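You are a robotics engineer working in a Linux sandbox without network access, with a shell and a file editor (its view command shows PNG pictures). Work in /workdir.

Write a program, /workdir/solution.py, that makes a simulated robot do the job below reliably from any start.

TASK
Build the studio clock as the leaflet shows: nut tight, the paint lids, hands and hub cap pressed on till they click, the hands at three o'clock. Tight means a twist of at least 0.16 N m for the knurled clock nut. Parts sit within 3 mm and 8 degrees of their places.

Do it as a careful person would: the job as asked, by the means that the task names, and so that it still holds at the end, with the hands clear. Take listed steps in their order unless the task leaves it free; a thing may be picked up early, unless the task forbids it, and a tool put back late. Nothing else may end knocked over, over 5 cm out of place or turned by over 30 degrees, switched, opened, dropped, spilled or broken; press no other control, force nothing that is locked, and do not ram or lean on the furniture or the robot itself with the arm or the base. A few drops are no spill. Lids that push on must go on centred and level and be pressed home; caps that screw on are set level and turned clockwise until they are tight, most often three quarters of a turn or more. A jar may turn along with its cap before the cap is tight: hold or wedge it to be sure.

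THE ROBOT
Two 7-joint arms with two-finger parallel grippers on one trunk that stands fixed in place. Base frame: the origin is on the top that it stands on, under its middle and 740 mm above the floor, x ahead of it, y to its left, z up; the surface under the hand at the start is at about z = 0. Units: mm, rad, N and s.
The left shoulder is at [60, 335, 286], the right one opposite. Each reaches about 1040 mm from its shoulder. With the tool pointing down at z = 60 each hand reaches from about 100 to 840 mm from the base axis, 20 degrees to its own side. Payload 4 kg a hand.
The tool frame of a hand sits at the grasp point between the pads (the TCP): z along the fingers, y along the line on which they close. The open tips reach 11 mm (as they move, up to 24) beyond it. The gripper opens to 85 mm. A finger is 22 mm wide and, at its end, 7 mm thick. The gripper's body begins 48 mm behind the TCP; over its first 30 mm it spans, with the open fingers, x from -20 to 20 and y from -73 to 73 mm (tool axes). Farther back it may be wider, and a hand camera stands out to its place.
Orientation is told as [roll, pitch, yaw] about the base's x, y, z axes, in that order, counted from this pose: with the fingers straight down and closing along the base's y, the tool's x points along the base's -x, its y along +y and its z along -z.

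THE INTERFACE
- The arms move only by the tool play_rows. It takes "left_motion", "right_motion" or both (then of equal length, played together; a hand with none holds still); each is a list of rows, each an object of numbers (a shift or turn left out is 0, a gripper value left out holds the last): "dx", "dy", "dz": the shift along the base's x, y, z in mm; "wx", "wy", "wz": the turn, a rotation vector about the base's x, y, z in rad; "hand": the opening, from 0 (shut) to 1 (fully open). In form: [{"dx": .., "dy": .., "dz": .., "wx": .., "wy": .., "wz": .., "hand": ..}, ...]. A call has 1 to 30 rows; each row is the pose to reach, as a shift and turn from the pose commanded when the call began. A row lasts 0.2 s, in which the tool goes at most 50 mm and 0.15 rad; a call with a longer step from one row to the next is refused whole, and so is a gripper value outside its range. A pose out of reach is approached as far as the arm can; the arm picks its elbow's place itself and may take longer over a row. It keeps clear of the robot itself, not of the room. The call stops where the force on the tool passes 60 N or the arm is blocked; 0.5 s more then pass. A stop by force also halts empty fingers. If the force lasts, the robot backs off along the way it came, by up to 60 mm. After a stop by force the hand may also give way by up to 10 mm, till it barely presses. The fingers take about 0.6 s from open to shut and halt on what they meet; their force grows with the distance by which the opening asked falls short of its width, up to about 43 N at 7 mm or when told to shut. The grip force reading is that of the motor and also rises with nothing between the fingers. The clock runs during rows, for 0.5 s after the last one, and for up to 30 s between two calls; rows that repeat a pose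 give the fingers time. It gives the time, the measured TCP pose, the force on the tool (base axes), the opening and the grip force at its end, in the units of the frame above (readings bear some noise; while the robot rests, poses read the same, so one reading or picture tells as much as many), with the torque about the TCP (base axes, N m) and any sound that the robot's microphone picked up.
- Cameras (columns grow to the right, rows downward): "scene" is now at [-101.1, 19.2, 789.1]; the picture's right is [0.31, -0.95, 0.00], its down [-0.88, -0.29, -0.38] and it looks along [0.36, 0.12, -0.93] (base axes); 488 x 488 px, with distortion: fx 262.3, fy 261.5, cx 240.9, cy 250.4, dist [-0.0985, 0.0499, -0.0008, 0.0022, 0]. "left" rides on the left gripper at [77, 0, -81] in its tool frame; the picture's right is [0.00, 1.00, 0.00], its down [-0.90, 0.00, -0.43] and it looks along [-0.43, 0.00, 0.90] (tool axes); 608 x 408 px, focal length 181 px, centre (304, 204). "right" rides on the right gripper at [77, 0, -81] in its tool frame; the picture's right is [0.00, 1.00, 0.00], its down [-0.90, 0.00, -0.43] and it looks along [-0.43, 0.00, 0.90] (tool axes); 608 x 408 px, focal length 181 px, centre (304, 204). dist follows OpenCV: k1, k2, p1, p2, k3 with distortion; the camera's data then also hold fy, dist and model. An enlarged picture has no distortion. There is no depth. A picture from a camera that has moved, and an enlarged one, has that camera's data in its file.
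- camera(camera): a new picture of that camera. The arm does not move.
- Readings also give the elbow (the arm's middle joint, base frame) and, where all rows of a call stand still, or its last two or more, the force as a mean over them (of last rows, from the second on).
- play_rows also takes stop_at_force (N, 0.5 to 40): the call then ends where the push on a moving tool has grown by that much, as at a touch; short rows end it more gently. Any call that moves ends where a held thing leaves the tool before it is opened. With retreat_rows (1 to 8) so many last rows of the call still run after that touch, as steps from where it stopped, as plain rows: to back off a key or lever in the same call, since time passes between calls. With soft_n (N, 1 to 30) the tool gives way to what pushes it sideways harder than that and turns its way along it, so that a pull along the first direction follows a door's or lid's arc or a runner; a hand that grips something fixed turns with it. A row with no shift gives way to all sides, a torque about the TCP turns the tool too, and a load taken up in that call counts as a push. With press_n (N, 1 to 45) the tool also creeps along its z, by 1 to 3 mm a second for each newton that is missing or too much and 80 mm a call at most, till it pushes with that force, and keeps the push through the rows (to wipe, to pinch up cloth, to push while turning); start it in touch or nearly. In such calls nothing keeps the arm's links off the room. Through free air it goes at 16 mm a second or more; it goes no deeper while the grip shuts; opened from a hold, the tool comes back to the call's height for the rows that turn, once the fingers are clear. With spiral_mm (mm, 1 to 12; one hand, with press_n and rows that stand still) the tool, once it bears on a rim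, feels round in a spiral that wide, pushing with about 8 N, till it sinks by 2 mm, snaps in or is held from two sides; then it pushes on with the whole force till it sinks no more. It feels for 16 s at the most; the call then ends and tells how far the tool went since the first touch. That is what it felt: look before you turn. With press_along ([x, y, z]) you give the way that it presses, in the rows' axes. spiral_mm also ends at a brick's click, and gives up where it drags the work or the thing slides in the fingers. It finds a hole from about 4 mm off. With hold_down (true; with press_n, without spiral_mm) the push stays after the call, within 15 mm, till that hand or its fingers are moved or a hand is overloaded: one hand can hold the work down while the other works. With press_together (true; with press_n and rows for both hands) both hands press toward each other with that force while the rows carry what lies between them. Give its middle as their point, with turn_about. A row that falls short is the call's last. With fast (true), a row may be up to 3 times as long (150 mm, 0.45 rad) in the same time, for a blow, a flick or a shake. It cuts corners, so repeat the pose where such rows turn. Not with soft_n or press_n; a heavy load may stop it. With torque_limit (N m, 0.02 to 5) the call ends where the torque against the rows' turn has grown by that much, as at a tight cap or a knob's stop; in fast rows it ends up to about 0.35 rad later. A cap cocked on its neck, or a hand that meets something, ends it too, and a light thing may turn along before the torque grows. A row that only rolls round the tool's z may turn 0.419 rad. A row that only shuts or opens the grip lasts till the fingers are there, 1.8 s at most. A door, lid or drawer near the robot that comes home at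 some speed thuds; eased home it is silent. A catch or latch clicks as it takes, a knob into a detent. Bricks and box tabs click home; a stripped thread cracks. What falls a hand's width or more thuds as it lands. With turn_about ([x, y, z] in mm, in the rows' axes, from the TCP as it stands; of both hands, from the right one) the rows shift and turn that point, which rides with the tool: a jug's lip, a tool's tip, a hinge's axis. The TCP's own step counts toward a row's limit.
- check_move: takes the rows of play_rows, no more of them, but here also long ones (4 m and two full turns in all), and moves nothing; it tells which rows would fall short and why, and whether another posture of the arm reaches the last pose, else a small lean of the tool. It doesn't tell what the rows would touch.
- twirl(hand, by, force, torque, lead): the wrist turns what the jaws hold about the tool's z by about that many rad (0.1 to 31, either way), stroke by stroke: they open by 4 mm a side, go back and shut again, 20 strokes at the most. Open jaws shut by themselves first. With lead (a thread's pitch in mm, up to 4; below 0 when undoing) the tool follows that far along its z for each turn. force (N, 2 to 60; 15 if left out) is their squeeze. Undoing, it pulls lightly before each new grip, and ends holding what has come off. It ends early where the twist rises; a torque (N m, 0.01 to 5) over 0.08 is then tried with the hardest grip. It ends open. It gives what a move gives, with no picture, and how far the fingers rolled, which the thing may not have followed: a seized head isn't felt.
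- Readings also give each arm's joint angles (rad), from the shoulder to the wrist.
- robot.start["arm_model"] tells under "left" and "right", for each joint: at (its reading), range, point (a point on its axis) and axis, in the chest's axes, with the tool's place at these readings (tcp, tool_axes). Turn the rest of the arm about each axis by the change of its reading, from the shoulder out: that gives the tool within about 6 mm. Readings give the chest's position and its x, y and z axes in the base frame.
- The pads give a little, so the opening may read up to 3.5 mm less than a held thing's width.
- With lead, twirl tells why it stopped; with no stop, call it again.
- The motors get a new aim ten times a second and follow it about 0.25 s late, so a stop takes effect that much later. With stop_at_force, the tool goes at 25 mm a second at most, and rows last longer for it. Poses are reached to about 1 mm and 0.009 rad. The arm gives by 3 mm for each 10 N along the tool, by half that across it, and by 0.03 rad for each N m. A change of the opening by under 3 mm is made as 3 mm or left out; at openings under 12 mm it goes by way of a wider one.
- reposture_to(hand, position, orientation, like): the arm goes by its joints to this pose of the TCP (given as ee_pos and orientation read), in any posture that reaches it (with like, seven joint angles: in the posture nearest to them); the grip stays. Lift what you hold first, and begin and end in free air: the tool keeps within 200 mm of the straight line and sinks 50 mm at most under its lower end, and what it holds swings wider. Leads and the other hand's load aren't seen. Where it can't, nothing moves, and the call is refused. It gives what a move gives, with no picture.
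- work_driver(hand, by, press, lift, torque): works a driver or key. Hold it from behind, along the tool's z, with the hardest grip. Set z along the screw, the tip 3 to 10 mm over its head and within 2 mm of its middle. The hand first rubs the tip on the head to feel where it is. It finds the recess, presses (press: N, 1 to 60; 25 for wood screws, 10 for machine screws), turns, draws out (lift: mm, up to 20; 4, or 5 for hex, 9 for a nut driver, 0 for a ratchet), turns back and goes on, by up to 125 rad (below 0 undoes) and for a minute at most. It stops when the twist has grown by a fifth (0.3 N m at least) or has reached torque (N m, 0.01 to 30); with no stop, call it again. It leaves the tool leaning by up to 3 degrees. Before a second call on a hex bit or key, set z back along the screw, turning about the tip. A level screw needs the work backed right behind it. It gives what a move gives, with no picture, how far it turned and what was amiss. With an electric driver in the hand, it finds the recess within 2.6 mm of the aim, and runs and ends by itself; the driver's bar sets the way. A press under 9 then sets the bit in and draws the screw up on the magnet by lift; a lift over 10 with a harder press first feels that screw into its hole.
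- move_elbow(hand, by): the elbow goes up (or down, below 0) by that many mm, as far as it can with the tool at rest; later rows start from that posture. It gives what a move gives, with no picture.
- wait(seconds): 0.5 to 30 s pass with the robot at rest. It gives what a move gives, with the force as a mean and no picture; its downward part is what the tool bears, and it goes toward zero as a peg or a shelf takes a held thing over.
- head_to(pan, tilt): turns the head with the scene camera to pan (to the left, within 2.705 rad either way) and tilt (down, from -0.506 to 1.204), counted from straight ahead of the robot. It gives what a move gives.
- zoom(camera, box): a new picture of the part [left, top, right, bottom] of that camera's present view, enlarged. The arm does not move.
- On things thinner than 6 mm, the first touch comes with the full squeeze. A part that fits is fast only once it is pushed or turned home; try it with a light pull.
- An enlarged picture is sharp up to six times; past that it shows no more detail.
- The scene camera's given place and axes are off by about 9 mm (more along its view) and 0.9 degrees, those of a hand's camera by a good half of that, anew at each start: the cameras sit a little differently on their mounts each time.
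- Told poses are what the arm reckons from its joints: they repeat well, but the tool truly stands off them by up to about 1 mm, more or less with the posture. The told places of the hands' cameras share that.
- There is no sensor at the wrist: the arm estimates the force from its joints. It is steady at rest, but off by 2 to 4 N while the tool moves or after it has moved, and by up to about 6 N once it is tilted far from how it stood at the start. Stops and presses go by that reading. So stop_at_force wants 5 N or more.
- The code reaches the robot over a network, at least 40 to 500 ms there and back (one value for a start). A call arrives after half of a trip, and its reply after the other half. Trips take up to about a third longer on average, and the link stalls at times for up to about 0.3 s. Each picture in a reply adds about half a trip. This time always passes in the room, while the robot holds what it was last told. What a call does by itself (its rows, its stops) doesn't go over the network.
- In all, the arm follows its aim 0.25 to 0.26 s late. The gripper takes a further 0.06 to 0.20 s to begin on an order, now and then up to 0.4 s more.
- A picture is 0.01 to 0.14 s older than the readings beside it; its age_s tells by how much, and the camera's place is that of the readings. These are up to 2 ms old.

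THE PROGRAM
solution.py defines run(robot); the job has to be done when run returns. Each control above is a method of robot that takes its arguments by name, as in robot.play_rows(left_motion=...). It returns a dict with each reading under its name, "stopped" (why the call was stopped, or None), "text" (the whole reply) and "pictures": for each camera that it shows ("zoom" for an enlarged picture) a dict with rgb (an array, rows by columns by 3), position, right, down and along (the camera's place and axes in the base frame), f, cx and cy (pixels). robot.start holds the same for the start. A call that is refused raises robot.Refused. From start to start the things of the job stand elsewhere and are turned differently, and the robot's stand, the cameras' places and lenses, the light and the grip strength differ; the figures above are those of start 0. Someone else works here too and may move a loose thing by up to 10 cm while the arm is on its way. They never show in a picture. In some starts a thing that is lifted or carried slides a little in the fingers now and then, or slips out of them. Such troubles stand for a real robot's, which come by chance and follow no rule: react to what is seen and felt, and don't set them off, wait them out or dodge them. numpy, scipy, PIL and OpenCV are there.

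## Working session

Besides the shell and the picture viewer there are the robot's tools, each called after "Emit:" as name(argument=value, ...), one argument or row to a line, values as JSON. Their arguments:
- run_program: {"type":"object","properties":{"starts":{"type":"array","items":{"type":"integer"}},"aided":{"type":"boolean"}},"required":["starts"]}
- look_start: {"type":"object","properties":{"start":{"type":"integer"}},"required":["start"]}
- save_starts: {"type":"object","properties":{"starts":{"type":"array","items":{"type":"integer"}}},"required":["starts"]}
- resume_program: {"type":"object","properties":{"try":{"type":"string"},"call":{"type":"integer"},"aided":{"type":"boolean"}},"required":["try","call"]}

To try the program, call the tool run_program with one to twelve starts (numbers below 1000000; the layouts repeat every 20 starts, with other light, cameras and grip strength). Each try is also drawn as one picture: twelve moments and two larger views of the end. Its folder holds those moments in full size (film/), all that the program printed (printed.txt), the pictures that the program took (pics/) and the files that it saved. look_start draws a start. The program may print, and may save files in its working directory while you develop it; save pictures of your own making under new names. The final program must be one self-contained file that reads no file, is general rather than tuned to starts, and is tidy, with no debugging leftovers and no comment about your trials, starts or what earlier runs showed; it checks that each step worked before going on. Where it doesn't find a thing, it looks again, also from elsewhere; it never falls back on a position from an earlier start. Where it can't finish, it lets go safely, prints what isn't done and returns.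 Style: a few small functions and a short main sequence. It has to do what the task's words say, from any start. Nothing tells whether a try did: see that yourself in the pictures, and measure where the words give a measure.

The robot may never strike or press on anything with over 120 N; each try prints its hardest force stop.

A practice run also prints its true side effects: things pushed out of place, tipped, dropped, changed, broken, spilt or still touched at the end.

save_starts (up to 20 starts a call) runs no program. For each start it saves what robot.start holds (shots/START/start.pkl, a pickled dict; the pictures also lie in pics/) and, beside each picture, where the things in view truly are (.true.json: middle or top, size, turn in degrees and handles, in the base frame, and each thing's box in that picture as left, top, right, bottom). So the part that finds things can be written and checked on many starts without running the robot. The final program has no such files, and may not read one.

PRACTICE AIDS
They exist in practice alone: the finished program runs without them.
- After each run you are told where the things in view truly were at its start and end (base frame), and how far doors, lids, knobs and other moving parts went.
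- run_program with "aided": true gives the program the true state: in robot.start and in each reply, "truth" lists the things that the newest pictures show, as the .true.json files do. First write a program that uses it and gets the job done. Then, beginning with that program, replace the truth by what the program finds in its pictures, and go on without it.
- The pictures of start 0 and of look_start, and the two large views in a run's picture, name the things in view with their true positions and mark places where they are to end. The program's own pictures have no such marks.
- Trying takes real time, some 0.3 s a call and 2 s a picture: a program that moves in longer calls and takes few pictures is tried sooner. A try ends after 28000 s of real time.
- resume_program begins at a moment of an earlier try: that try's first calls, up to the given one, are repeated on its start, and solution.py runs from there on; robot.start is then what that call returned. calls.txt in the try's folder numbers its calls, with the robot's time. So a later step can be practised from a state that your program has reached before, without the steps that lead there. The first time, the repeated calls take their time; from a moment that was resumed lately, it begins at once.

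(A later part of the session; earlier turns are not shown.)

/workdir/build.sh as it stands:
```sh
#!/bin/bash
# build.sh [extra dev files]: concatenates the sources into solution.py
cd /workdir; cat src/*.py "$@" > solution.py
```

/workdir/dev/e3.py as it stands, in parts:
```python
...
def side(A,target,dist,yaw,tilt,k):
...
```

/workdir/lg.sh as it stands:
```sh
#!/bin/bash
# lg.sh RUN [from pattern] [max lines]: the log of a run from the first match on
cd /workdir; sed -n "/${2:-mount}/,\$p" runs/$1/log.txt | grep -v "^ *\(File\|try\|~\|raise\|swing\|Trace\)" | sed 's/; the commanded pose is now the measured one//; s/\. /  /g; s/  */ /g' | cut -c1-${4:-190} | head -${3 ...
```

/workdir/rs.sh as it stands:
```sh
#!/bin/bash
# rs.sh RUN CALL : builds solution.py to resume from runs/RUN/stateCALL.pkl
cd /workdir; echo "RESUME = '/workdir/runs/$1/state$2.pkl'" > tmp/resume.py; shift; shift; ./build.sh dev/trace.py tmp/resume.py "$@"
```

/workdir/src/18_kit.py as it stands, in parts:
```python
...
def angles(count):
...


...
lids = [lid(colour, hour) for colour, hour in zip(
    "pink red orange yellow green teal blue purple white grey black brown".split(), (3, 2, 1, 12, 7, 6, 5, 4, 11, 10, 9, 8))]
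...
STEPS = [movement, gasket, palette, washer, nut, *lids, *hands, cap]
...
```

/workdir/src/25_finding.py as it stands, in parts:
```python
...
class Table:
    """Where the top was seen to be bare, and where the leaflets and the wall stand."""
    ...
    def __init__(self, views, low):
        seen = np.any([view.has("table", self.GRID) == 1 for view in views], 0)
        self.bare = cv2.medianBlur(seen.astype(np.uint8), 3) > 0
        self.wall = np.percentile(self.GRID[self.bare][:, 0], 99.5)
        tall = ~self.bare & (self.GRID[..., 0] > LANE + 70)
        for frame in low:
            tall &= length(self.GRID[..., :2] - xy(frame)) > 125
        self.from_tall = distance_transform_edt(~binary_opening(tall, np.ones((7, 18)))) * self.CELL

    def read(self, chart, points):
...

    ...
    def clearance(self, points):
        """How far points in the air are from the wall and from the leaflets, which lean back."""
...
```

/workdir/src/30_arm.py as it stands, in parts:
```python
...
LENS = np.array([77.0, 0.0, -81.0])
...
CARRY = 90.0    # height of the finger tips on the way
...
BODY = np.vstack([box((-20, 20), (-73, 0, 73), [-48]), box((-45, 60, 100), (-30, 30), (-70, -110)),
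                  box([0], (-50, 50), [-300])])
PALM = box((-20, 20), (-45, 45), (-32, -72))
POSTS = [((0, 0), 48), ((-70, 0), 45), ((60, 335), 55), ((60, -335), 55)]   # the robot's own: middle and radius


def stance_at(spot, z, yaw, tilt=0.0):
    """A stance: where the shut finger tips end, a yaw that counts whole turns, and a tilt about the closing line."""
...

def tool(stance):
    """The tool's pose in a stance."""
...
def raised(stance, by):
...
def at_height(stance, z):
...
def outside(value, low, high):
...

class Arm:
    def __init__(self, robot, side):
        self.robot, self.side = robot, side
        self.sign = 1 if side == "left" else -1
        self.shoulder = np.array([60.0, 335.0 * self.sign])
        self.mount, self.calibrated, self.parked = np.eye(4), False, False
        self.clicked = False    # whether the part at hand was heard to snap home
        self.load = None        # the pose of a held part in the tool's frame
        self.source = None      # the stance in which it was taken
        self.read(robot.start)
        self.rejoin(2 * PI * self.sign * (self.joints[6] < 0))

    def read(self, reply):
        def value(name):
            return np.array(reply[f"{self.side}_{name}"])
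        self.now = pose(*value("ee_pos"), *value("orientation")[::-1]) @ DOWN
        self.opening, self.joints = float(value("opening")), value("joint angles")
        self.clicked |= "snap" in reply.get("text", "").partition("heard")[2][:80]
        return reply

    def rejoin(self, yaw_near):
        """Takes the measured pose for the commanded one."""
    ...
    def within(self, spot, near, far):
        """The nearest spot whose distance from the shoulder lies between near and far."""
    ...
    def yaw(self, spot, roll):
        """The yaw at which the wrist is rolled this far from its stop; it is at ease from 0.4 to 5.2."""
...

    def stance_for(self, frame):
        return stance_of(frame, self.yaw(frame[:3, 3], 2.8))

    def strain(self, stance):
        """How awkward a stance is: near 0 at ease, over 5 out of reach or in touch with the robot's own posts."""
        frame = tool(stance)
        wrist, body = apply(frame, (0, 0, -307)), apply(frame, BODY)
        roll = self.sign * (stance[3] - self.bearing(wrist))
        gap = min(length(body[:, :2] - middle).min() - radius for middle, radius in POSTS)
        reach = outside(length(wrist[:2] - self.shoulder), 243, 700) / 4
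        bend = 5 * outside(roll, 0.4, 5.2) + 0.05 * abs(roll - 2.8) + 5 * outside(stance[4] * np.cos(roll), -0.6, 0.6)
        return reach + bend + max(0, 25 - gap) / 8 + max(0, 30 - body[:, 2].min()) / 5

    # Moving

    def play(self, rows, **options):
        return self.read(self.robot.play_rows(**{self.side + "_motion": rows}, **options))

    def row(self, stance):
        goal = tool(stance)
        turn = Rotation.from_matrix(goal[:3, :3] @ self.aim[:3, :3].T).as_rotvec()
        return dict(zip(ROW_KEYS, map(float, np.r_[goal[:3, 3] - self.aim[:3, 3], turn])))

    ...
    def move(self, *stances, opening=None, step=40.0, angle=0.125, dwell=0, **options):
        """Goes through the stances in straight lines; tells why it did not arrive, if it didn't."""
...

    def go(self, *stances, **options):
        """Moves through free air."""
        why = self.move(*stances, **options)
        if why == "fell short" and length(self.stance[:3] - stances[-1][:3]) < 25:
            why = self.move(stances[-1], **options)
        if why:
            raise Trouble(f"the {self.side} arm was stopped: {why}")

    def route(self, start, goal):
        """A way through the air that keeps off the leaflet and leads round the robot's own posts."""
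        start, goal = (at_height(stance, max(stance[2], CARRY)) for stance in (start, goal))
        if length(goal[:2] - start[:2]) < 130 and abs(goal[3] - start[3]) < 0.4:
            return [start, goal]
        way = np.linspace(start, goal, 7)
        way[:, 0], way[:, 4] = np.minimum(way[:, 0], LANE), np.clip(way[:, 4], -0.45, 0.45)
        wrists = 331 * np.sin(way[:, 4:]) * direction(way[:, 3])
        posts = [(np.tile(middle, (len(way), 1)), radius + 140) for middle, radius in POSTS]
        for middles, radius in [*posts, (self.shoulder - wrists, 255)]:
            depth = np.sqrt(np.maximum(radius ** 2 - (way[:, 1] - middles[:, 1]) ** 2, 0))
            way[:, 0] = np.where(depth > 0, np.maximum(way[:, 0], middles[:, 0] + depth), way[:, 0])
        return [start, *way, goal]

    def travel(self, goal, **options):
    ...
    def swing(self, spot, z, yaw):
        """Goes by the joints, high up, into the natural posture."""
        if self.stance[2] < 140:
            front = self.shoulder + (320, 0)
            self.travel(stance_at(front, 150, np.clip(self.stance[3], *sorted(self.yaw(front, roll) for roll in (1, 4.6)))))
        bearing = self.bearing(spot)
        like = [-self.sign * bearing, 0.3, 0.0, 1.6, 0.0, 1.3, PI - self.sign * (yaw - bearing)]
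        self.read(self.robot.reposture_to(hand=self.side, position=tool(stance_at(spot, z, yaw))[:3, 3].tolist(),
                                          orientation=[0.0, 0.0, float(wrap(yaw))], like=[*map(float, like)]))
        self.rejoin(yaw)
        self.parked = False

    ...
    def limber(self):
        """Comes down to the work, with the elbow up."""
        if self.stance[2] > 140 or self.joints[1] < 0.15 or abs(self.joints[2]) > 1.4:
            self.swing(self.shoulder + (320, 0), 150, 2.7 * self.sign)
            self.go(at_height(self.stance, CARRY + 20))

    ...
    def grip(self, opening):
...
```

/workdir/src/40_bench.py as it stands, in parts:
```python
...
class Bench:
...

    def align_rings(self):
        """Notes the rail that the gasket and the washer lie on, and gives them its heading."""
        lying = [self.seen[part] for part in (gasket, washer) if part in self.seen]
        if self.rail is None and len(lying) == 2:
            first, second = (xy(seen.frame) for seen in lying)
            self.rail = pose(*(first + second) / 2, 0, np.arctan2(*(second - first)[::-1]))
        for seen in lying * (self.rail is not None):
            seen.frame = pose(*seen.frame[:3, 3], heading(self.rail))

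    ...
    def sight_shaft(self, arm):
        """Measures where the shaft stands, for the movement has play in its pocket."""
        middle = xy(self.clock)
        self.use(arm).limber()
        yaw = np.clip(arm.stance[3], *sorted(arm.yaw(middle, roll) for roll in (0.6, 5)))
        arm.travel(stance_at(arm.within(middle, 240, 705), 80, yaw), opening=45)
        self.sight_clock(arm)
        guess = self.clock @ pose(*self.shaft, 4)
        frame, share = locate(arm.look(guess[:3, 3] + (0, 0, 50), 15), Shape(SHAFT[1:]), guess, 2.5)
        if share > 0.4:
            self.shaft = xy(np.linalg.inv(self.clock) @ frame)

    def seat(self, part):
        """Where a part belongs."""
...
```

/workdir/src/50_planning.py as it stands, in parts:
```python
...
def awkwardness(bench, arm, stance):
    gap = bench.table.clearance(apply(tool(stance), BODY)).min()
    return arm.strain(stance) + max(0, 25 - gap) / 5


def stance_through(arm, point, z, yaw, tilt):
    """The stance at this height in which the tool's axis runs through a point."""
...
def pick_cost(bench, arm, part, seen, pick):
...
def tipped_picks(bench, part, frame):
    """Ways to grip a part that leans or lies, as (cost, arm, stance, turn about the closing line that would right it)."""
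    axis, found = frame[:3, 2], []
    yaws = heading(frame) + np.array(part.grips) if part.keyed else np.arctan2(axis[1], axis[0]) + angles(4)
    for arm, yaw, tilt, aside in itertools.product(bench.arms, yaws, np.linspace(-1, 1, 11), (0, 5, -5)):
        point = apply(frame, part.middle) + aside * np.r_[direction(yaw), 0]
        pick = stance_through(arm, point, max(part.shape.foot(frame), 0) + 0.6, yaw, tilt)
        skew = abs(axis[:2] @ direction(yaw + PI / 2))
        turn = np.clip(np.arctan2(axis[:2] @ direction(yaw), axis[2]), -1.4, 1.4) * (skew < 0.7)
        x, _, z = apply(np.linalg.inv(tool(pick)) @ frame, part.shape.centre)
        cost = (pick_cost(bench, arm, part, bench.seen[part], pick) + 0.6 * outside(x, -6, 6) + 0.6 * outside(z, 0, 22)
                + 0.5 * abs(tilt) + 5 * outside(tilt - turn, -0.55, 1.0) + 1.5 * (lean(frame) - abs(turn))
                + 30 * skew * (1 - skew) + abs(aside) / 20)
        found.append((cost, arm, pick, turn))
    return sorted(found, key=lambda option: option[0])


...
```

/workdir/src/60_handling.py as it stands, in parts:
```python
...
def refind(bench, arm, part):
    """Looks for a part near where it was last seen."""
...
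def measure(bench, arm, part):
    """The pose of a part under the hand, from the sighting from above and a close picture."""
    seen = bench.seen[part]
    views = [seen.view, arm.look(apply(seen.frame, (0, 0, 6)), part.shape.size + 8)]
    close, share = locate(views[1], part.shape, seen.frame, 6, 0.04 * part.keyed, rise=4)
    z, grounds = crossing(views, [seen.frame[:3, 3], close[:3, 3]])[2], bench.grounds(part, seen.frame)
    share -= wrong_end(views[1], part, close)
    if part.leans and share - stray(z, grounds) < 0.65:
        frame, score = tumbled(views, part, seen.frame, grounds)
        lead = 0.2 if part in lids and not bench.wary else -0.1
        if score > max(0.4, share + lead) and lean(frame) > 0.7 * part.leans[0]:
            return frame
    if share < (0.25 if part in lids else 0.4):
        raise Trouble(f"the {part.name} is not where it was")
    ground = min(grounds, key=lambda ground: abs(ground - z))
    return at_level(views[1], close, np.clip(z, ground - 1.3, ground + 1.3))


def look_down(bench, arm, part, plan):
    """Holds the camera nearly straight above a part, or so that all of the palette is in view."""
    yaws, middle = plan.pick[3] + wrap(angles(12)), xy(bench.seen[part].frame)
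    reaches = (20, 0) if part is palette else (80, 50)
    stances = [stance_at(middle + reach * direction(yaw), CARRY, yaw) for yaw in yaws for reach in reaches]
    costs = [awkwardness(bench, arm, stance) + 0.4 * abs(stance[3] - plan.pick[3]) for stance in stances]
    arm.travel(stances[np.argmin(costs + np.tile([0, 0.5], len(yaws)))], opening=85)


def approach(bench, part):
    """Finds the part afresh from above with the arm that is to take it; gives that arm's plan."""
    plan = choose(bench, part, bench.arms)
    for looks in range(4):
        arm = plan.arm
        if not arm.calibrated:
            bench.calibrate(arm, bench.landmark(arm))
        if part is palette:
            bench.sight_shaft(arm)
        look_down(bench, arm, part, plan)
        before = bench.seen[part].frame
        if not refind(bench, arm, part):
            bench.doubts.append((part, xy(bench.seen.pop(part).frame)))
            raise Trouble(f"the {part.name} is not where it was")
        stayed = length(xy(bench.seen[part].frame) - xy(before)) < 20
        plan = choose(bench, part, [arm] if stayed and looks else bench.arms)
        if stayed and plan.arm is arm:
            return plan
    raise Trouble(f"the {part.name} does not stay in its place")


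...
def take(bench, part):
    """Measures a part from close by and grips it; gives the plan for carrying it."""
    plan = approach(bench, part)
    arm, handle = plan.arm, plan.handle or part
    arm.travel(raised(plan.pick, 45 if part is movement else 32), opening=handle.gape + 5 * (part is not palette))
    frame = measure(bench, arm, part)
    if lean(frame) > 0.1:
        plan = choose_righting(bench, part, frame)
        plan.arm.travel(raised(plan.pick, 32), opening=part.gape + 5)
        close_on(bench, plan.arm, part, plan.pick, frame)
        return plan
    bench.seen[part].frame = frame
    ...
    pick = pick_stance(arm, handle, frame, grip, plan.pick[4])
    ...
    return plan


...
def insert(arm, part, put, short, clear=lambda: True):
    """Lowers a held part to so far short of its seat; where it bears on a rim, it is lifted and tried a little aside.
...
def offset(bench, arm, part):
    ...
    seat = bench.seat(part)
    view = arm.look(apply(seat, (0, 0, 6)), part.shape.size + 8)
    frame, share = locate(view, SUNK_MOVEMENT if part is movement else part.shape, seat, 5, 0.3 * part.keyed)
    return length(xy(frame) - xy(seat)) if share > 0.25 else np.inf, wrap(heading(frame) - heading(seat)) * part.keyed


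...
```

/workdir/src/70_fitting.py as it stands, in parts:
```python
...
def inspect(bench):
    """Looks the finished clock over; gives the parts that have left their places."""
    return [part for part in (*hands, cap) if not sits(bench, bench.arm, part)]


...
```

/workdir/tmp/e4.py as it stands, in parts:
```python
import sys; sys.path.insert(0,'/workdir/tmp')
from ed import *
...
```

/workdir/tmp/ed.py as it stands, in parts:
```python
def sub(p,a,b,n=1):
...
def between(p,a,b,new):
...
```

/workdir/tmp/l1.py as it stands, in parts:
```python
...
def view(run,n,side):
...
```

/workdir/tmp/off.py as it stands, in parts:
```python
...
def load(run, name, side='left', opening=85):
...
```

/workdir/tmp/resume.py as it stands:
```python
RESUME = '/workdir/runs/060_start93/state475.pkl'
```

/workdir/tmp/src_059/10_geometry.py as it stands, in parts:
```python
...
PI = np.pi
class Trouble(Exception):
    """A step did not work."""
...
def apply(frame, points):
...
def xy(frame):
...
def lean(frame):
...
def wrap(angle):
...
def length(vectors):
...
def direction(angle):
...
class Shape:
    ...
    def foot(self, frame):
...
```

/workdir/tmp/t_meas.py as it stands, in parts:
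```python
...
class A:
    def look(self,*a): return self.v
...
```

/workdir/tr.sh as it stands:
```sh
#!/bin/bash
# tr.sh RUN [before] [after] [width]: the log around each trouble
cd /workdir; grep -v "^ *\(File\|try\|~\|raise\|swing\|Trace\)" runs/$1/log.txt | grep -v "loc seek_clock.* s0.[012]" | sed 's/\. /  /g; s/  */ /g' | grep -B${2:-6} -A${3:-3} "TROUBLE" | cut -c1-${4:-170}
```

```bash
cd /workdir && cp -r src tmp/src_063 && cat > tmp/e1.py <<'E'
import sys; sys.path.insert(0,'/workdir/tmp')
from ed import *
sub('30','''POSTS = [((0, 0), 48), ((-70, 0), 45), ((60, 335), 55), ((60, -335), 55)]   # the robot's own: middle and radius
''','''# The robot's own mast, with the bracket at its foot, and its shoulders: middle and radius.
POSTS = [((0, 0), 48), ((-70, 0), 45), ((48, 0), 35), ((60, 335), 55), ((60, -335), 55)]
''')
sub('30','''class Arm:
''','''def from_posts(points):
    return min(length(points[..., :2] - middle).min() - radius for middle, radius in POSTS)


class Arm:
''')
sub('30','''        self.shoulder = np.array([60.0, 335.0 * self.sign])
''','''        self.shoulder = np.array([60.0, 335.0 * self.sign])
        self.front = self.shoulder + (320, 0)
''')
sub('30','''        self.opening, self.joints = float(value("opening")), value("joint angles")
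''','''        self.opening, self.joints = float(value("opening")), value("joint angles")
        self.force = length(value("contact_force"))
''')
between('30','''        gap = min(length(body[:, :2] - middle)''','''
    # Moving''','''        reach = outside(length(wrist[:2] - self.shoulder), 243, 700) / 4
        bend = 5 * outside(roll, 0.4, 5.2) + 0.05 * abs(roll - 2.8) + 5 * outside(stance[4] * np.cos(roll), -0.6, 0.6)
        near = max(0, 25 - from_posts(body)) / 8 + max(0, 160 - length(wrist[:2] - self.shoulder * (1, -1))) / 20
        return reach + bend + near + max(0, 30 - body[:, 2].min()) / 5
''')
between('30','''    def go(self''','''
    def route(''','''    def go(self, *stances, **options):
        """Moves through free air; where it gets stuck up there, it backs off toward its own side."""
        why = self.move(*stances, **options)
        if why == "fell short" and length(self.stance[:3] - stances[-1][:3]) < 25 and self.force < 10:
            why = self.move(stances[-1], **options)
        if why:
            if self.stance[2] > 72:
                self.move(stance_at(self.stance[:2] + np.clip(self.front - self.stance[:2], -50, 50), *self.stance[2:]))
            raise Trouble(f"the {self.side} arm was stopped: {why}")
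''')
sub('30','''            front = self.shoulder + (320, 0)
            self.travel(stance_at(front, 150, np.clip(self.stance[3], *sorted(self.yaw(front, roll) for roll in (1, 4.6)))))
''','''            self.travel(stance_at(self.front, 150, self.nearest_yaw(self.front, 1, 4.6)))
''')
sub('30','''    def stance_for(self, frame):''','''    def nearest_yaw(self, spot, *rolls):
        """The yaw that is nearest to the present one and has the wrist between two rolls."""
        return np.clip(self.stance[3], *sorted(self.yaw(spot, roll) for roll in rolls))

    def stance_for(self, frame):''')
sub('30','self.swing(self.shoulder + (320, 0), 150','self.swing(self.front, 150')
sub('40','''        yaw = np.clip(arm.stance[3], *sorted(arm.yaw(middle, roll) for roll in (0.6, 5)))
        arm.travel(stance_at(arm.within(middle, 240, 705), 80, yaw), opening=45)
''','''        arm.travel(stance_at(arm.within(middle, 240, 705), 80, arm.nearest_yaw(middle, 0.6, 5)), opening=45)
''')
sub('40','''    def align_rings(self):''','''    def doubt(self, part):
        """Gives up a sighting that has misled."""
        self.doubts.append((part, xy(self.seen.pop(part).frame)))

    def align_rings(self):''')
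sub('25','''        self.from_tall = distance_transform_edt(~binary_opening(tall, np.ones((7, 18)))) * self.CELL
''','''        tall = binary_opening(tall, np.ones((7, 18)))
        self.from_tall = (distance_transform_edt(~tall) - distance_transform_edt(tall)) * self.CELL
''')
sub('50','''    return arm.strain(stance) + max(0, 25 - gap) / 5
''','''    return arm.strain(stance) + max(0, 25 - gap) / 5 + max(0, -gap) / 2
''')
between('50','''    for arm, yaw, tilt, aside in itertools''','''    return sorted(found, key=lambda option''','''    for arm, yaw, tilt, aside in itertools.product(bench.arms, yaws, np.linspace(-1, 1, 11), (0, 5, -5)):
        point = apply(frame, part.middle) + aside * np.r_[direction(yaw), 0]
        pick = stance_through(arm, point, max(part.shape.foot(frame), 0) + 0.6, yaw, tilt)
        skew = abs(axis[:2] @ direction(yaw + PI / 2))
        turn = np.clip(np.arctan2(axis[:2] @ direction(yaw), axis[2]), -1.4, 1.4) * (skew < 0.7)
        x, _, z = apply(np.linalg.inv(tool(pick)) @ frame, part.shape.centre)
        cost = (pick_cost(bench, arm, part, bench.seen[part], pick) + 0.6 * outside(x, -6, 6) + 0.6 * outside(z, 0, 22)
                + 0.5 * abs(tilt) + 1.5 * lean(frame) + 30 * skew * (1 - skew) + abs(aside) / 20)
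        found += [(cost + 5 * outside(tilt - turn, -0.55, 1.0) - 1.5 * abs(turn), arm, pick, turn), (cost + 3, arm, pick, 0)]
''')
sub('50','''as (cost, arm, stance, turn about the closing line that would right it)."""''','''as (cost, arm, stance, turn about the closing line toward upright)."""''')
sub('60','''    if share < (0.25 if part in lids else 0.4):
        raise''','''    if share < (0.25 if part in lids else 0.4):
        if bench.wary:
            bench.doubt(part)
        raise''')
between('60','''def look_down(''','''
def approach(''','''def look_down(bench, arm, part, plan):
    """Finds a part afresh from nearly straight above, or with all of the palette in view, and else from another side."""
    def cost(stance):
        halfway = (apply(tool(stance), LENS)[:2] + middle) / 2
        off_centre = reaches[0] - length(stance[:2] - middle)
        return (awkwardness(bench, arm, stance) + 0.4 * abs(stance[3] - plan.pick[3]) + off_centre / 50
                + max(0, 20 - from_posts(halfway)) / 5)

    middle, reaches = xy(bench.seen[part].frame), (20, 0) if part is palette else (80, 50, 20)
    yaws = plan.pick[3] + wrap(angles(12))
    stances = [stance_at(middle + reach * direction(yaw), CARRY, yaw) for yaw in yaws for reach in reaches]
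    for _ in range(2):
        arm.travel(min(stances, key=cost), opening=85)
        if refind(bench, arm, part):
            return True
        stances = [stance for stance in stances if length(apply(tool(stance), LENS) - apply(arm.now, LENS)) > 45]
    return False

''')
sub('60','''        look_down(bench, arm, part, plan)
        before = bench.seen[part].frame
        if not refind(bench, arm, part):
            bench.doubts.append((part, xy(bench.seen.pop(part).frame)))
''','''        before = bench.seen[part].frame
        if not look_down(bench, arm, part, plan):
            bench.doubt(part)
''')
sub('60','''        plan.arm.travel(raised(plan.pick, 32), opening=part.gape + 5)
''','''        plan.arm.travel(at_height(plan.pick, CARRY), opening=part.gape + 5)
''')
sub('60','''    view = arm.look(apply(seat, (0, 0, 6)), part.shape.size + 8)
''','''    view = arm.look(apply(seat, (0, 0, 6)), part.shape.size + 8)
    for above in bench.built[STEPS.index(part) + 1:]:
        view.blockers += [apply(bench.seat(above), solid) for solid in above.shape.solids]
''')
sub('70','''    return [part for part in (*hands, cap)''','''    bench.arm.grip(85)
    return [part for part in (*hands, cap)''')
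E
python3 tmp/e1.py && ./build.sh && python3 tmp/lint.py; cat tmp/ed.py; sed -n '/^def look_down/,/^def close_on/p' src/60_handling.py
cat > tmp/clr2.py <<'E'
from off import *
for d,c,s in (('060_start91',None,[578.16,-70.57,0.11,-2.14,0]),('063_start105',None,[510.08,65.72,0.6,3.74,-0.6]),('063_start105',None,[510.08,65.72,90,3.74,-0.6])):
    D=pickle.load(open(sorted(glob.glob(f'/workdir/runs/{d}/state*.pkl'),key=lambda s:int(s.split('state')[-1][:-4]))[0],'rb')); T=Table.__new__(Table); T.__dict__.update(D['table'])
    tall=T.from_tall==0; T.from_tall=(distance_transform_edt(~tall)-distance_transform_edt(tall))*8
    print(d,T.clearance(apply(tool(np.array(s)),BODY)).round())
E
cd tmp; python3 clr2.py
```

```text
long search 25
long spot 25
place_movement unused locals {'bench'}
place_gasket unused locals {'bench'}
place_palette unused locals {'bench'}
place_washer unused locals {'bench'}
place_snap unused locals {'bench'}
1804 lines
def sub(p,a,b,n=1):
    p=p if '/' in p else __import__('glob').glob(f'/workdir/src/{p}*')[0]
    s=open(p).read(); assert s.count(a)>=1,(p,a); open(p,'w').write(s.replace(a,b) if n==0 else s.replace(a,b,n))

def between(p,a,b,new):
    p=p if '/' in p else __import__('glob').glob(f'/workdir/src/{p}*')[0]; s=open(p).read(); i=s.index(a); j=s.index(b,i) if b else len(s)
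    open(p,'w').write(s[:i]+new+s[j:])
def look_down(bench, arm, part, plan):
    """Finds a part afresh from nearly straight above, or with all of the palette in view, and else from another side."""
    def cost(stance):
        halfway = (apply(tool(stance), LENS)[:2] + middle) / 2
        off_centre = reaches[0] - length(stance[:2] - middle)
        return (awkwardness(bench, arm, stance) + 0.4 * abs(stance[3] - plan.pick[3]) + off_centre / 50
                + max(0, 20 - from_posts(halfway)) / 5)

    middle, reaches = xy(bench.seen[part].frame), (20, 0) if part is palette else (80, 50, 20)
    yaws = plan.pick[3] + wrap(angles(12))
    stances = [stance_at(middle + reach * direction(yaw), CARRY, yaw) for yaw in yaws for reach in reaches]
    for _ in range(2):
        arm.travel(min(stances, key=cost), opening=85)
        if refind(bench, arm, part):
            return True
        stances = [stance for stance in stances if length(apply(tool(stance), LENS) - apply(arm.now, LENS)) > 45]
    return False


def approach(bench, part):
    """Finds the part afresh from above with the arm that is to take it; gives that arm's plan."""
    plan = choose(bench, part, bench.arms)
    for looks in range(4):
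        arm = plan.arm
        if not arm.calibrated:
            bench.calibrate(arm, bench.landmark(arm))
        if part is palette:
            bench.sight_shaft(arm)
        before = bench.seen[part].frame
        if not look_down(bench, arm, part, plan):
            bench.doubt(part)
            raise Trouble(f"the {part.name} is not where it was")
        stayed = length(xy(bench.seen[part].frame) - xy(before)) < 20
        plan = choose(bench, part, [arm] if stayed and looks else bench.arms)
        if stayed and plan.arm is arm:
            return plan
    raise Trouble(f"the {part.name} does not stay in its place")


def close_on(bench, arm, part, pick, frame):
060_start91 [ 95. 104.  91.  56.  70.  70. 123. 135. 141. 141.  20.  32.  52.  52. -22. -12.  19.  19. 183. 100.]
063_start105 [  82.   41.    1.   42.   -6.  -30.   82.   82.   48.   48.  -30.  -31.  -64.  -64.  -70.  -70. -104. -104.   46.  -19.]
063_start105 [131.  90.  49.  91.  50.   9. 131. 131.  97.  97.  27.  27. -15. -15. -21. -21. -54. -55.  87.  31.]
```

```bash
cd /workdir && python3 - <<'E'
import sys; sys.path.insert(0,'/workdir/tmp')
from ed import *
sub('50',' + max(0, -gap) / 2','')
sub('30','if self.stance[2] > 72:','if self.stance[2] > 76:')
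E
./rs.sh 063_start116 731
```

```text
(no output)
```

Emit:
resume_program(
  try="063_start116",
  call=731,
  aided=true,
)

```text
start 116: the program ran to its end; ended at 1403 s after 130 calls; force stops 0; side effects: none; picture: runs/064_start116/film.png
truly, at the start (base frame, mm): clock back middle [320.0, 275.0, 15.0], turned 160.0 degrees; clock movement middle [594.0, -90.0, 31.0], turned -40.0 degrees; rubber gasket middle [240.0, 40.0, 17.0], turned -90.0 degrees; wooden palette middle [247.0, 574.0, 34.0], turned -22.0 degrees; brass washer middle [290.0, 40.0, 17.0], turned -90.0 degrees; knurled clock nut middle [336.0, 51.0, 13.0], turned -37.0 degrees; yellow paint lid middle [210.0, -108.0, 11.0], turned -91.0 degrees; orange paint lid middle [105.0, -195.0, 11.0], turned 42.0 degrees; red paint lid middle [226.0, -195.0, 11.0], turned -119.0 degrees; pink paint lid middle [256.0, -65.0, 11.0], turned -102.0 degrees; purple paint lid middle [277.0, -182.0, 11.0], turned 168.0 degrees; blue paint lid middle [476.0, -111.0, 11.0], turned -98.0 degrees; teal paint lid middle [351.0, -80.0, 11.0], turned -93.0 degrees; green paint lid middle [434.0, -35.0, 11.0], turned -109.0 degrees; black paint lid middle [378.0, -171.0, 11.0], turned 119.0 degrees; grey paint lid middle [523.0, -222.0, 11.0], turned 111.0 degrees
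truly, at the end (base frame, mm): clock back middle [320.0, 274.0, 15.0], turned -95.0 degrees; clock movement middle [325.0, 274.0, 35.0], turned -95.0 degrees; rubber gasket middle [319.0, 274.0, 21.0], turned 97.0 degrees; wooden palette middle [323.0, 310.0, 26.0], turned -95.0 degrees; brass washer middle [319.0, 274.0, 31.0], turned -141.0 degrees; knurled clock nut middle [320.0, 274.0, 36.0], turned -122.0 degrees; yellow paint lid middle [400.0, 267.0, 36.0], turned -5.0 degrees; orange paint lid middle [385.0, 229.0, 36.0], turned 59.0 degrees; red paint lid middle [354.0, 202.0, 36.0], turned -80.0 degrees; pink paint lid middle [313.0, 195.0, 36.0], turned -62.0 degrees; purple paint lid middle [274.0, 209.0, 36.0], turned -178.0 degrees; blue paint lid middle [247.0, 241.0, 36.0], turned -103.0 degrees; teal paint lid middle [240.0, 282.0, 36.0], turned -84.0 degrees; green paint lid middle [254.0, 320.0, 36.0], turned -81.0 degrees; brown paint lid middle [286.0, 347.0, 36.0], turned -64.0 degrees; black paint lid middle [327.0, 354.0, 36.0], turned -75.0 degrees
built 20 cpu 14
```

```bash
cd /workdir && ./lg.sh 064_start116 "mount brown" 14 200; cat > tmp/x115.py <<'E'
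_strain = Arm.strain
def _s2(self, stance):
    w = apply(tool(stance), (0, 0, -307))
    return _strain(self, stance) - (max(0, 160 - length(w[:2] - self.shoulder * (1, -1))) / 20 if len(_B[0].built) < 7 else 0)
Arm.strain = _s2
E
./rs.sh 063_start115 338 tmp/x115.py
```

```text
 mount brown lid #731 t1217
 bring brown lid #731 t1217
 take brown lid #731 t1217
 choose 4.4 left [ 73.89 -34.41 9.65 2.09 -0.32] [284.13 346.98 32.63 3.33 -0.32] final True 
 refind True 0.85 [ 71.91 -35.92 0 0 0 ]
 choose 4.2 left [ 71.82 -35.76 9 2.09 -0.32] [284.13 346.98 32.63 3.33 -0.32] final True 
 loc measure v1 s0.56 [ 71.8 -35.83 -1.4 0 0 ] d [-0.1 0.09 -1.4 ] 0.0
 crossing [ 71.93 -35.85 -1.29]
 tumbled v2 v3 0.85 [ 72.19 -36.09 -0.92] axis [-0.02 0.03 1 ]
 lower 0.0 [ 71.29 -36.09 7.74 2.1 -0.33] F[ 0.8 -0.5 -0.3] o34.7 
 grip 0 -> [ 71.39 -36.09 7.94 2.1 -0.33] F[ 0.5 -0.7 0.2] o23.5 
 hover left brown lid #742 t1241
 loc check_hold v4 s0.64 [284.74 347.72 75.79 71.11 0.11] d [0.35 0.32 0 ] 0.0
 held v5 s0.55 [ 0.07 -0.35 0.23] [ 0 -0 -0.]
```

Emit:
resume_program(
  try="063_start115",
  call=338,
  aided=true,
)

```text
start 115: the program ran to its end; ended at 1283 s after 363 calls; force stops 0; side effects: none; picture: runs/065_start115/film.png
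truly, at the start (base frame, mm): clock back middle [266.0, 281.0, 15.0], turned 168.0 degrees; clock movement middle [512.0, -130.0, 31.0], turned -149.0 degrees; rubber gasket middle [218.0, 58.0, 17.0], turned -92.0 degrees; wooden palette middle [306.0, 560.0, 34.0], turned 7.0 degrees; brass washer middle [268.0, 56.0, 17.0], turned -92.0 degrees; knurled clock nut middle [315.0, 55.0, 13.0], turned -92.0 degrees; yellow paint lid middle [152.0, -86.0, 11.0], turned -10.0 degrees; orange paint lid middle [359.0, -223.0, 11.0], turned 70.0 degrees; red paint lid middle [342.0, -173.0, 11.0], turned 68.0 degrees; pink paint lid middle [350.0, -66.0, 11.0], turned -85.0 degrees; purple paint lid middle [225.0, -279.0, 11.0], turned 23.0 degrees; blue paint lid middle [231.0, -45.0, 11.0], turned 50.0 degrees; teal paint lid middle [295.0, -37.0, 11.0], turned -97.0 degrees; green paint lid middle [431.0, -36.0, 11.0], turned -68.0 degrees; brown paint lid middle [279.0, -159.0, 11.0], turned -78.0 degrees; black paint lid middle [512.0, -43.0, 11.0], turned -114.0 degrees
truly, at the end (base frame, mm): clock back middle [267.0, 283.0, 15.0], turned 153.0 degrees; clock movement middle [264.0, 278.0, 35.0], turned 153.0 degrees; rubber gasket middle [267.0, 283.0, 21.0], turned -12.0 degrees; wooden palette middle [299.0, 266.0, 26.0], turned 153.0 degrees; brass washer middle [267.0, 283.0, 31.0], turned -13.0 degrees; knurled clock nut middle [267.0, 283.0, 36.0], turned -95.0 degrees; yellow paint lid middle [231.0, 211.0, 36.0], turned -6.0 degrees; orange paint lid middle [200.0, 239.0, 36.0], turned 58.0 degrees; red paint lid middle [187.0, 278.0, 36.0], turned 147.0 degrees; pink paint lid middle [196.0, 319.0, 36.0], turned -141.0 degrees; purple paint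 lid middle [223.0, 350.0, 36.0], turned -48.0 degrees; blue paint lid middle [263.0, 363.0, 36.0], turned 54.0 degrees; teal paint lid middle [303.0, 354.0, 36.0], turned -63.0 degrees; green paint lid middle [334.0, 326.0, 36.0], turned -35.0 degrees; brown paint lid middle [347.0, 287.0, 36.0], turned -135.0 degrees; black paint lid middle [338.0, 247.0, 36.0], turned -111.0 degrees
built 20 cpu 32
```

```bash
cd /workdir && ./tr.sh 065_start115 4 22 180 | head -60; ./rs.sh 063_start105 658
```

```text
(no output)
```

Emit:
resume_program(
  try="063_start105",
  call=658,
  aided=true,
)

```text
start 105: the program ran to its end; ended at 1203 s after 63 calls; force stops 0; side effects: none; picture: runs/066_start105/film.png
truly, at the start (base frame, mm): clock back middle [297.0, 248.0, 15.0], turned -64.0 degrees; clock movement middle [496.0, -143.0, 31.0], turned 103.0 degrees; rubber gasket middle [226.0, 38.0, 17.0], turned -87.0 degrees; wooden palette middle [275.0, 524.0, 34.0], turned -7.0 degrees; brass washer middle [275.0, 41.0, 17.0], turned -87.0 degrees; knurled clock nut middle [337.0, 2.0, 13.0], turned -110.0 degrees; yellow paint lid middle [110.0, 11.0, 11.0], turned 61.0 degrees; orange paint lid middle [155.0, -96.0, 11.0], turned -77.0 degrees; red paint lid middle [253.0, -46.0, 11.0], turned 73.0 degrees; pink paint lid middle [368.0, -50.0, 11.0], turned -91.0 degrees; purple paint lid middle [375.0, -201.0, 11.0], turned 38.0 degrees; blue paint lid middle [370.0, -151.0, 11.0], turned 2.0 degrees; teal paint lid middle [303.0, -50.0, 11.0], turned -99.0 degrees; green paint lid middle [414.0, -52.0, 11.0], turned -93.0 degrees; brown paint lid middle [282.0, -178.0, 11.0], turned 65.0 degrees; black paint lid middle [485.0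, -78.0, 11.0], turned -96.0 degrees
truly, at the end (base frame, mm): clock back middle [299.0, 248.0, 15.0], turned 22.0 degrees; clock movement middle [298.0, 253.0, 35.0], turned 22.0 degrees; wooden palette middle [266.0, 234.0, 26.0], turned 22.0 degrees; brass washer middle [300.0, 247.0, 31.0], turned -132.0 degrees; knurled clock nut middle [300.0, 248.0, 36.0], turned -150.0 degrees; yellow paint lid middle [269.0, 322.0, 36.0], turned 53.0 degrees; orange paint lid middle [311.0, 327.0, 36.0], turned -10.0 degrees; red paint lid middle [349.0, 311.0, 36.0], turned 80.0 degrees; pink paint lid middle [374.0, 278.0, 36.0], turned -25.0 degrees; purple paint lid middle [379.0, 237.0, 36.0], turned 0.0 degrees; blue paint lid middle [363.0, 199.0, 36.0], turned 38.0 degrees; teal paint lid middle [330.0, 174.0, 36.0], turned -78.0 degrees; green paint lid middle [288.0, 169.0, 36.0], turned -132.0 degrees; brown paint lid middle [250.0, 185.0, 36.0], turned 58.0 degrees; black paint lid middle [225.0, 218.0, 36.0], turned -89.0 degrees; grey paint lid middle [220.0, 259.0, 36.0], turned -169.0 degrees
built 20 cpu 9
```

```bash
cd /workdir && ./lg.sh 066_start105 "mount hub" 70 180
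```

```text
 mount hub cap #658 t1090
 bring hub cap #658 t1090
 take hub cap #658 t1090
 choose 2.8 right [515.46 65.54 1.64 0.26 -0.1 ] [299.52 248.27 62.79 -1.71 -0.1 ] final True 
 refind True 0.50 [514.06 68.49 0 0 0 ]
 choose 2.4 right [514.28 68.49 1.7 -0 -0.1 ] [299.52 248.27 62.79 -1.71 -0.1 ] final True 
 loc measure v1 s0.46 [516.18 68.38 -1.78 0 0 ] d [ 2.12 -0.11 -1.78] 0.0
 crossing [514.07 68.44 1.26]
 tumbled v2 v3 0.61 [518.79 71.5 4.5 ] axis [-0.8 -0.6 -0.07]
 choose_righting 6.5 left [517.34 70.42 0.6 0.64 -0.6 ] [ 312.9 -268.33 -4.19 0.52 0.8 ]
 lower 0.4 [517.25 70.41 1 0.64 -0.6 ] F[-1 2.4 1.1] o25.9 
 grip 0 -> [517.08 70.07 0.1 0.64 -0.6 ] F[-0.2 1.8 1 ] o12.8 
 set_down left hub cap #676 t1137
 lower 1.6 [ 313.43 -268.94 0.58 0.52 0.8 ] F[-0.3 0.7 3.2] o12.8 
 grip 21 -> [ 313.83 -269.01 0.5 0.53 0.8 ] F[ 1 -1.3 3.2] o20.8 
 bring hub cap #681 t1148
 take hub cap #681 t1148
 choose 4.1 left [ 310.99 -270.34 9.7 0.47 0 ] [299.55 248.49 62.79 2.48 0 ] final True 
 refind True 0.94 [ 312.61 -271.96 3.13 -18.05 0 ]
 choose 0.1 left [ 312.61 -271.96 4.83 0.47 0 ] [299.55 248.49 62.79 2.48 0 ] final True 
 loc measure v4 s0.83 [ 312.53 -272.72 -0.45 -18.05 0 ] d [-0.08 -0.76 -3.58] 0.0
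 crossing [ 312.67 -272.33 -1.02]
 lower -0.4 [ 313 -272.63 0.27 0.47 -0 ] F[-1 2.1 0.4] o25.6 
 grip 0 -> [ 312.99 -272.51 0.47 0.47 -0 ] F[-0.8 2.1 -0.1] o13.2 
 hover left hub cap #690 t1160
 loc check_hold v5 s0.78 [299.84 247.72 76.48 97 0.16] d [ 0.39 -0.42 0 ] 0.0
 held v6 s0.76 [0.01 0.06 0.73] [0 0 0.]
 loc sight_clock v7 s0.87 [300.06 246.5 0.03 21.33 0.16] d [ 0.63 -1.42 -0.56] -0.8
 insert left hub cap #694 t1167
 lower -0.5 [299.67 247.8 63.52 2.48 -0.01] F[-1.3 0.1 -0.3] o13.2 
 press 17 None [299.77 247.16 60.6 2.48 0 ] F[-0.5 2.9 17 ] o13.2 
 press 25 None [300.11 247.33 59.68 2.48 0 ] F[-1.9 2.2 26.4] o13.2 
 press 1.5 None [299.49 247.96 59.88 2.47 -0.01] F[-0.3 0.3 3 ] o13.2 
 grip 21 -> [299.17 247.94 58.82 2.47 -0.01] F[-0.9 1.3 0.1] o21.1 
 tamp hub cap #701 t1180
 stance_over left [300.19 247.07 82 2.47 0 ]
 loc sight_clock v8 s0.89 [300.15 246.82 0.04 21.44 0.2 ] d [0.09 0.32 0.01] 0.1
 lower 0.1 [300.6 247.75 74.68 2.47 0 ] F[-0.9 2.1 1.4] o0.0 
 press 22 None [301.26 247.22 71.64 2.47 -0.02] F[-2.3 3.1 22.6] o0.0 heard: snap
 press 1.5 None [299.5 247.62 71.89 2.47 -0.02] F[-1.2 1.5 2.2] o0.0 
 grip 12 -> [299.39 248.1 72.09 2.47 -0.02] F[-1.7 2.2 0.7] o12.0 
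 grip 40 -> [301.36 247.78 82.5 2.47 0 ] F[-1.1 2.6 0.2] o40.0 
 loc sight_clock v9 s0.88 [299.97 246.52 -0 21.4 0.2 ] d [-0.17 -0.3 -0.04] -0.0
 loc offset v10 s0.78 [300.58 246.23 60.5 21.4 0 ] d [ 0.48 -0.86 0 ] 0.0
 sits True
 grip 85 -> [301.36 247.78 82.5 2.47 0 ] F[-1 2.5 0.1] o84.8 
 loc sight_clock v11 s0.87 [299.97 246.51 -0.04 21.38 0.21] d [-0.01 -0.01 -0.04] -0.0
 loc offset v12 s0.71 [300.34 246.36 43.66 21.27 0 ] d [ 0.25 -0.72 0 ] -0.1
 offset [ 0.76 -0 ]
 sits True
 loc sight_clock v13 s0.86 [299.95 246.49 -0.09 21.38 0.22] d [-0.02 -0.01 -0.05] -0.0
 loc offset v14 s0.66 [300.65 245.81 52.21 110.4 0 ] d [ 0.57 -1.26 0 ] -1.0
 offset [ 1.38 -0.02]
 sits True
 loc sight_clock v15 s0.85 [299.91 246.5 -0.13 21.39 0.19] d [-0.04 0.01 -0.04] 0.0
 loc offset v16 s0.82 [300.39 246.33 60.37 21.39 0 ] d [ 0.35 -0.75 0 ] 0.0
 sits True
```

```bash
cd /workdir && cat > tmp/x115b.py <<'E'
_prep2 = prepare
def prepare(B):
    _prep2(B)
    A = B.arms[1]; A.read(B.robot.start); A.rejoin(-1.26); B.arm = A; A.parked = False
    B.seen.pop(lids[1])
STEPS_ALL = STEPS
_mount3 = mount
def mount(B, part):
    if len(B.built) > 8: raise Trouble('enough')
    _mount3(B, part)
E
./rs.sh 063_start115 338 tmp/x115b.py
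```

```text
(no output)
```

Emit:
resume_program(
  try="063_start115",
  call=359,
  aided=true,
)

```text
start 115: the program ran to its end; ended at 1026 s after 141 calls; force stops 0; side effects: none; picture: runs/067_start115/film.png
truly, at the start (base frame, mm): clock back middle [266.0, 281.0, 15.0], turned 168.0 degrees; clock movement middle [512.0, -130.0, 31.0], turned -149.0 degrees; rubber gasket middle [218.0, 58.0, 17.0], turned -92.0 degrees; wooden palette middle [306.0, 560.0, 34.0], turned 7.0 degrees; brass washer middle [268.0, 56.0, 17.0], turned -92.0 degrees; knurled clock nut middle [315.0, 55.0, 13.0], turned -92.0 degrees; yellow paint lid middle [152.0, -86.0, 11.0], turned -10.0 degrees; orange paint lid middle [359.0, -223.0, 11.0], turned 70.0 degrees; red paint lid middle [342.0, -173.0, 11.0], turned 68.0 degrees; pink paint lid middle [350.0, -66.0, 11.0], turned -85.0 degrees; purple paint lid middle [225.0, -279.0, 11.0], turned 23.0 degrees; blue paint lid middle [231.0, -45.0, 11.0], turned 50.0 degrees; teal paint lid middle [295.0, -37.0, 11.0], turned -97.0 degrees; green paint lid middle [431.0, -36.0, 11.0], turned -68.0 degrees; brown paint lid middle [279.0, -159.0, 11.0], turned -78.0 degrees; black paint lid middle [512.0, -43.0, 11.0], turned -114.0 degrees
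truly, at the end (base frame, mm): clock back middle [268.0, 284.0, 15.0], turned 152.0 degrees; clock movement middle [265.0, 279.0, 35.0], turned 152.0 degrees; wooden palette middle [300.0, 267.0, 26.0], turned 153.0 degrees; knurled clock nut middle [267.0, 284.0, 36.0], turned -95.0 degrees; yellow paint lid middle [152.0, -86.0, 11.0], turned -10.0 degrees; orange paint lid middle [359.0, -223.0, 11.0], turned 70.0 degrees; red paint lid middle [188.0, 280.0, 36.0], turned 146.0 degrees; pink paint lid middle [197.0, 320.0, 36.0], turned -142.0 degrees; purple paint lid middle [225.0, -279.0, 11.0], turned 23.0 degrees; blue paint lid middle [231.0, -45.0, 11.0], turned 50.0 degrees; teal paint lid middle [295.0, -37.0, 11.0], turned -97.0 degrees; green paint lid middle [431.0, -36.0, 11.0], turned -68.0 degrees; brown paint lid middle [279.0, -159.0, 11.0], turned -78.0 degrees; black paint lid middle [512.0, -43.0, 11.0], turned -114.0 degrees; grey paint lid middle [448.0, -249.0, 11.0], turned -139.0 degrees; white paint lid middle [294.0, -78.0, 11.0], turned -85.0 degrees
#340 right arm was stopped: fell short
#367 red lid does not go home
#394 red lid does not go home
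#421 red lid does not go home
#448 red lid does not go home
#475 red lid does not go home
Stopped: the red lid does not go home. Not fitted: red lid, orange lid, yellow lid, green lid, teal lid, blue lid, purple lid, white lid, grey lid, black lid, brown lid, hour hand, minute hand, hub cap
built 6 cpu 6
```

```bash
cd /workdir && ./lg.sh $(ls runs | tail -1) "mount red" 40 200
```

```text
 mount red lid #338 t690
 look_for red lid #338 t690
 find_clock #338 t690
 move fell short [185.12 278.7 79.55 -1.26 0.01] F[ 0.5 0.5 -2.9] o30.0 right hand out of reach, approached as far as the arm can: row 1 (row 1: the arm would meet the other arm; short by 10.0 mm and 
 !! TROUBLE the right arm was stopped: fell short
 recover red lid #340 t692
 look_for red lid #341 t693
 find_clock #341 t693
 loc seek_clock v1 s0.91 [267.48 279.49 0.26 153.75 0 ] d [ 1.17 -3.29 0.3 ] 1.1
 loc seek_clock v2 s0.91 [267.47 279.51 0.25 153.75 0 ] d [ 1.5 -3.94 0.25] 3.8
 seek_clock True [267.48 279.49 0.26 153.75 0 ]
 stance_over right [187.65 274.26 82 -2.62 -0.1 ]
 loc sight_clock v3 s0.92 [265.99 282.62 0.24 153.23 0.09] d [-1.5 3.14 -0.02] -0.5
 loc offset v4 s0.53 [185.99 277.79 24.44 153.23 0 ] d [-0.12 -0.34 0 ] 0.0
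 sits True
 tamp red lid #353 t727
 stance_over right [186.11 278.12 82 -2.62 -0.1 ]
 loc sight_clock v5 s0.96 [266.01 282.75 0.29 153.22 0.08] d [0.02 0.12 0.06] -0.0
 lower -0.7 [178.83 273.73 48.78 -2.61 -0.1 ] F[ 2.3 -2.5 -1 ] o0.0 
 press 22 None [178.86 274.58 45.24 -2.62 -0.07] F[ 0.6 -6 23.9] o0.0 
 press 30 None [178.66 274.88 45.22 -2.62 -0.04] F[ 0.3 -2.7 29.8] o0.0 
 press 37 None [178.76 275.06 45.21 -2.62 -0.01] F[-0.7 -2.1 36.9] o0.0 
 press 45 None [178.84 275.46 44.11 -2.62 0.05] F[ 0.1 -1 43.9] o0.0 
 press 45 None [178.96 275.27 43.63 -2.62 0.08] F[ 1.8 -3 44.8] o0.0 
 press 1.5 None [178.17 270.29 44.23 -2.62 0.07] F[2.8 0.7 2.6] o0.0 
 grip 12 -> [179.24 268.97 44.37 -2.62 0.06] F[ 3.2 -1.2 2.6] o11.9 
 move fell short [178.98 272.07 78.85 -2.62 -0.11] F[-0.6 -1.1 -2.1] o11.9 q[ 1.19 1 -0.36 0.97 0.23 1.29 -0.96]
 grip 40 -> [179.56 274.98 83.23 -2.62 -0.1 ] F[-0.6 -1.4 -2.1] o40.0 
 !! TROUBLE the red lid does not go home
 recover red lid #367 t757
 look_for red lid #368 t758
 find_clock #368 t758
 loc seek_clock v6 s0.89 [267.95 279.59 0.36 152.67 0 ] d [ 1.94 -3.16 0.07] -0.6
 loc seek_clock v7 s0.89 [268 279.55 0.33 152.66 0 ] d [-0.09 1.43 0.33] 2.7
 seek_clock True [267.95 279.59 0.36 152.67 0 ]
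 stance_over right [188.04 275.87 82 -2.61 -0.1 ]
 loc sight_clock v8 s0.94 [266.18 282.74 0.39 152.11 0.1 ] d [-1.77 3.15 0.03] -0.6
 loc offset v9 s0.58 [186.13 279.49 24.59 152.11 0 ] d [-0.1 -0.3 0 ] 0.0
 sits True
 tamp red lid #380 t791
```

```bash
cd /workdir && ./build.sh && cp solution.py tmp/clean_068.py && ./build.sh dev/trace.py
```

```text
(no output)
```

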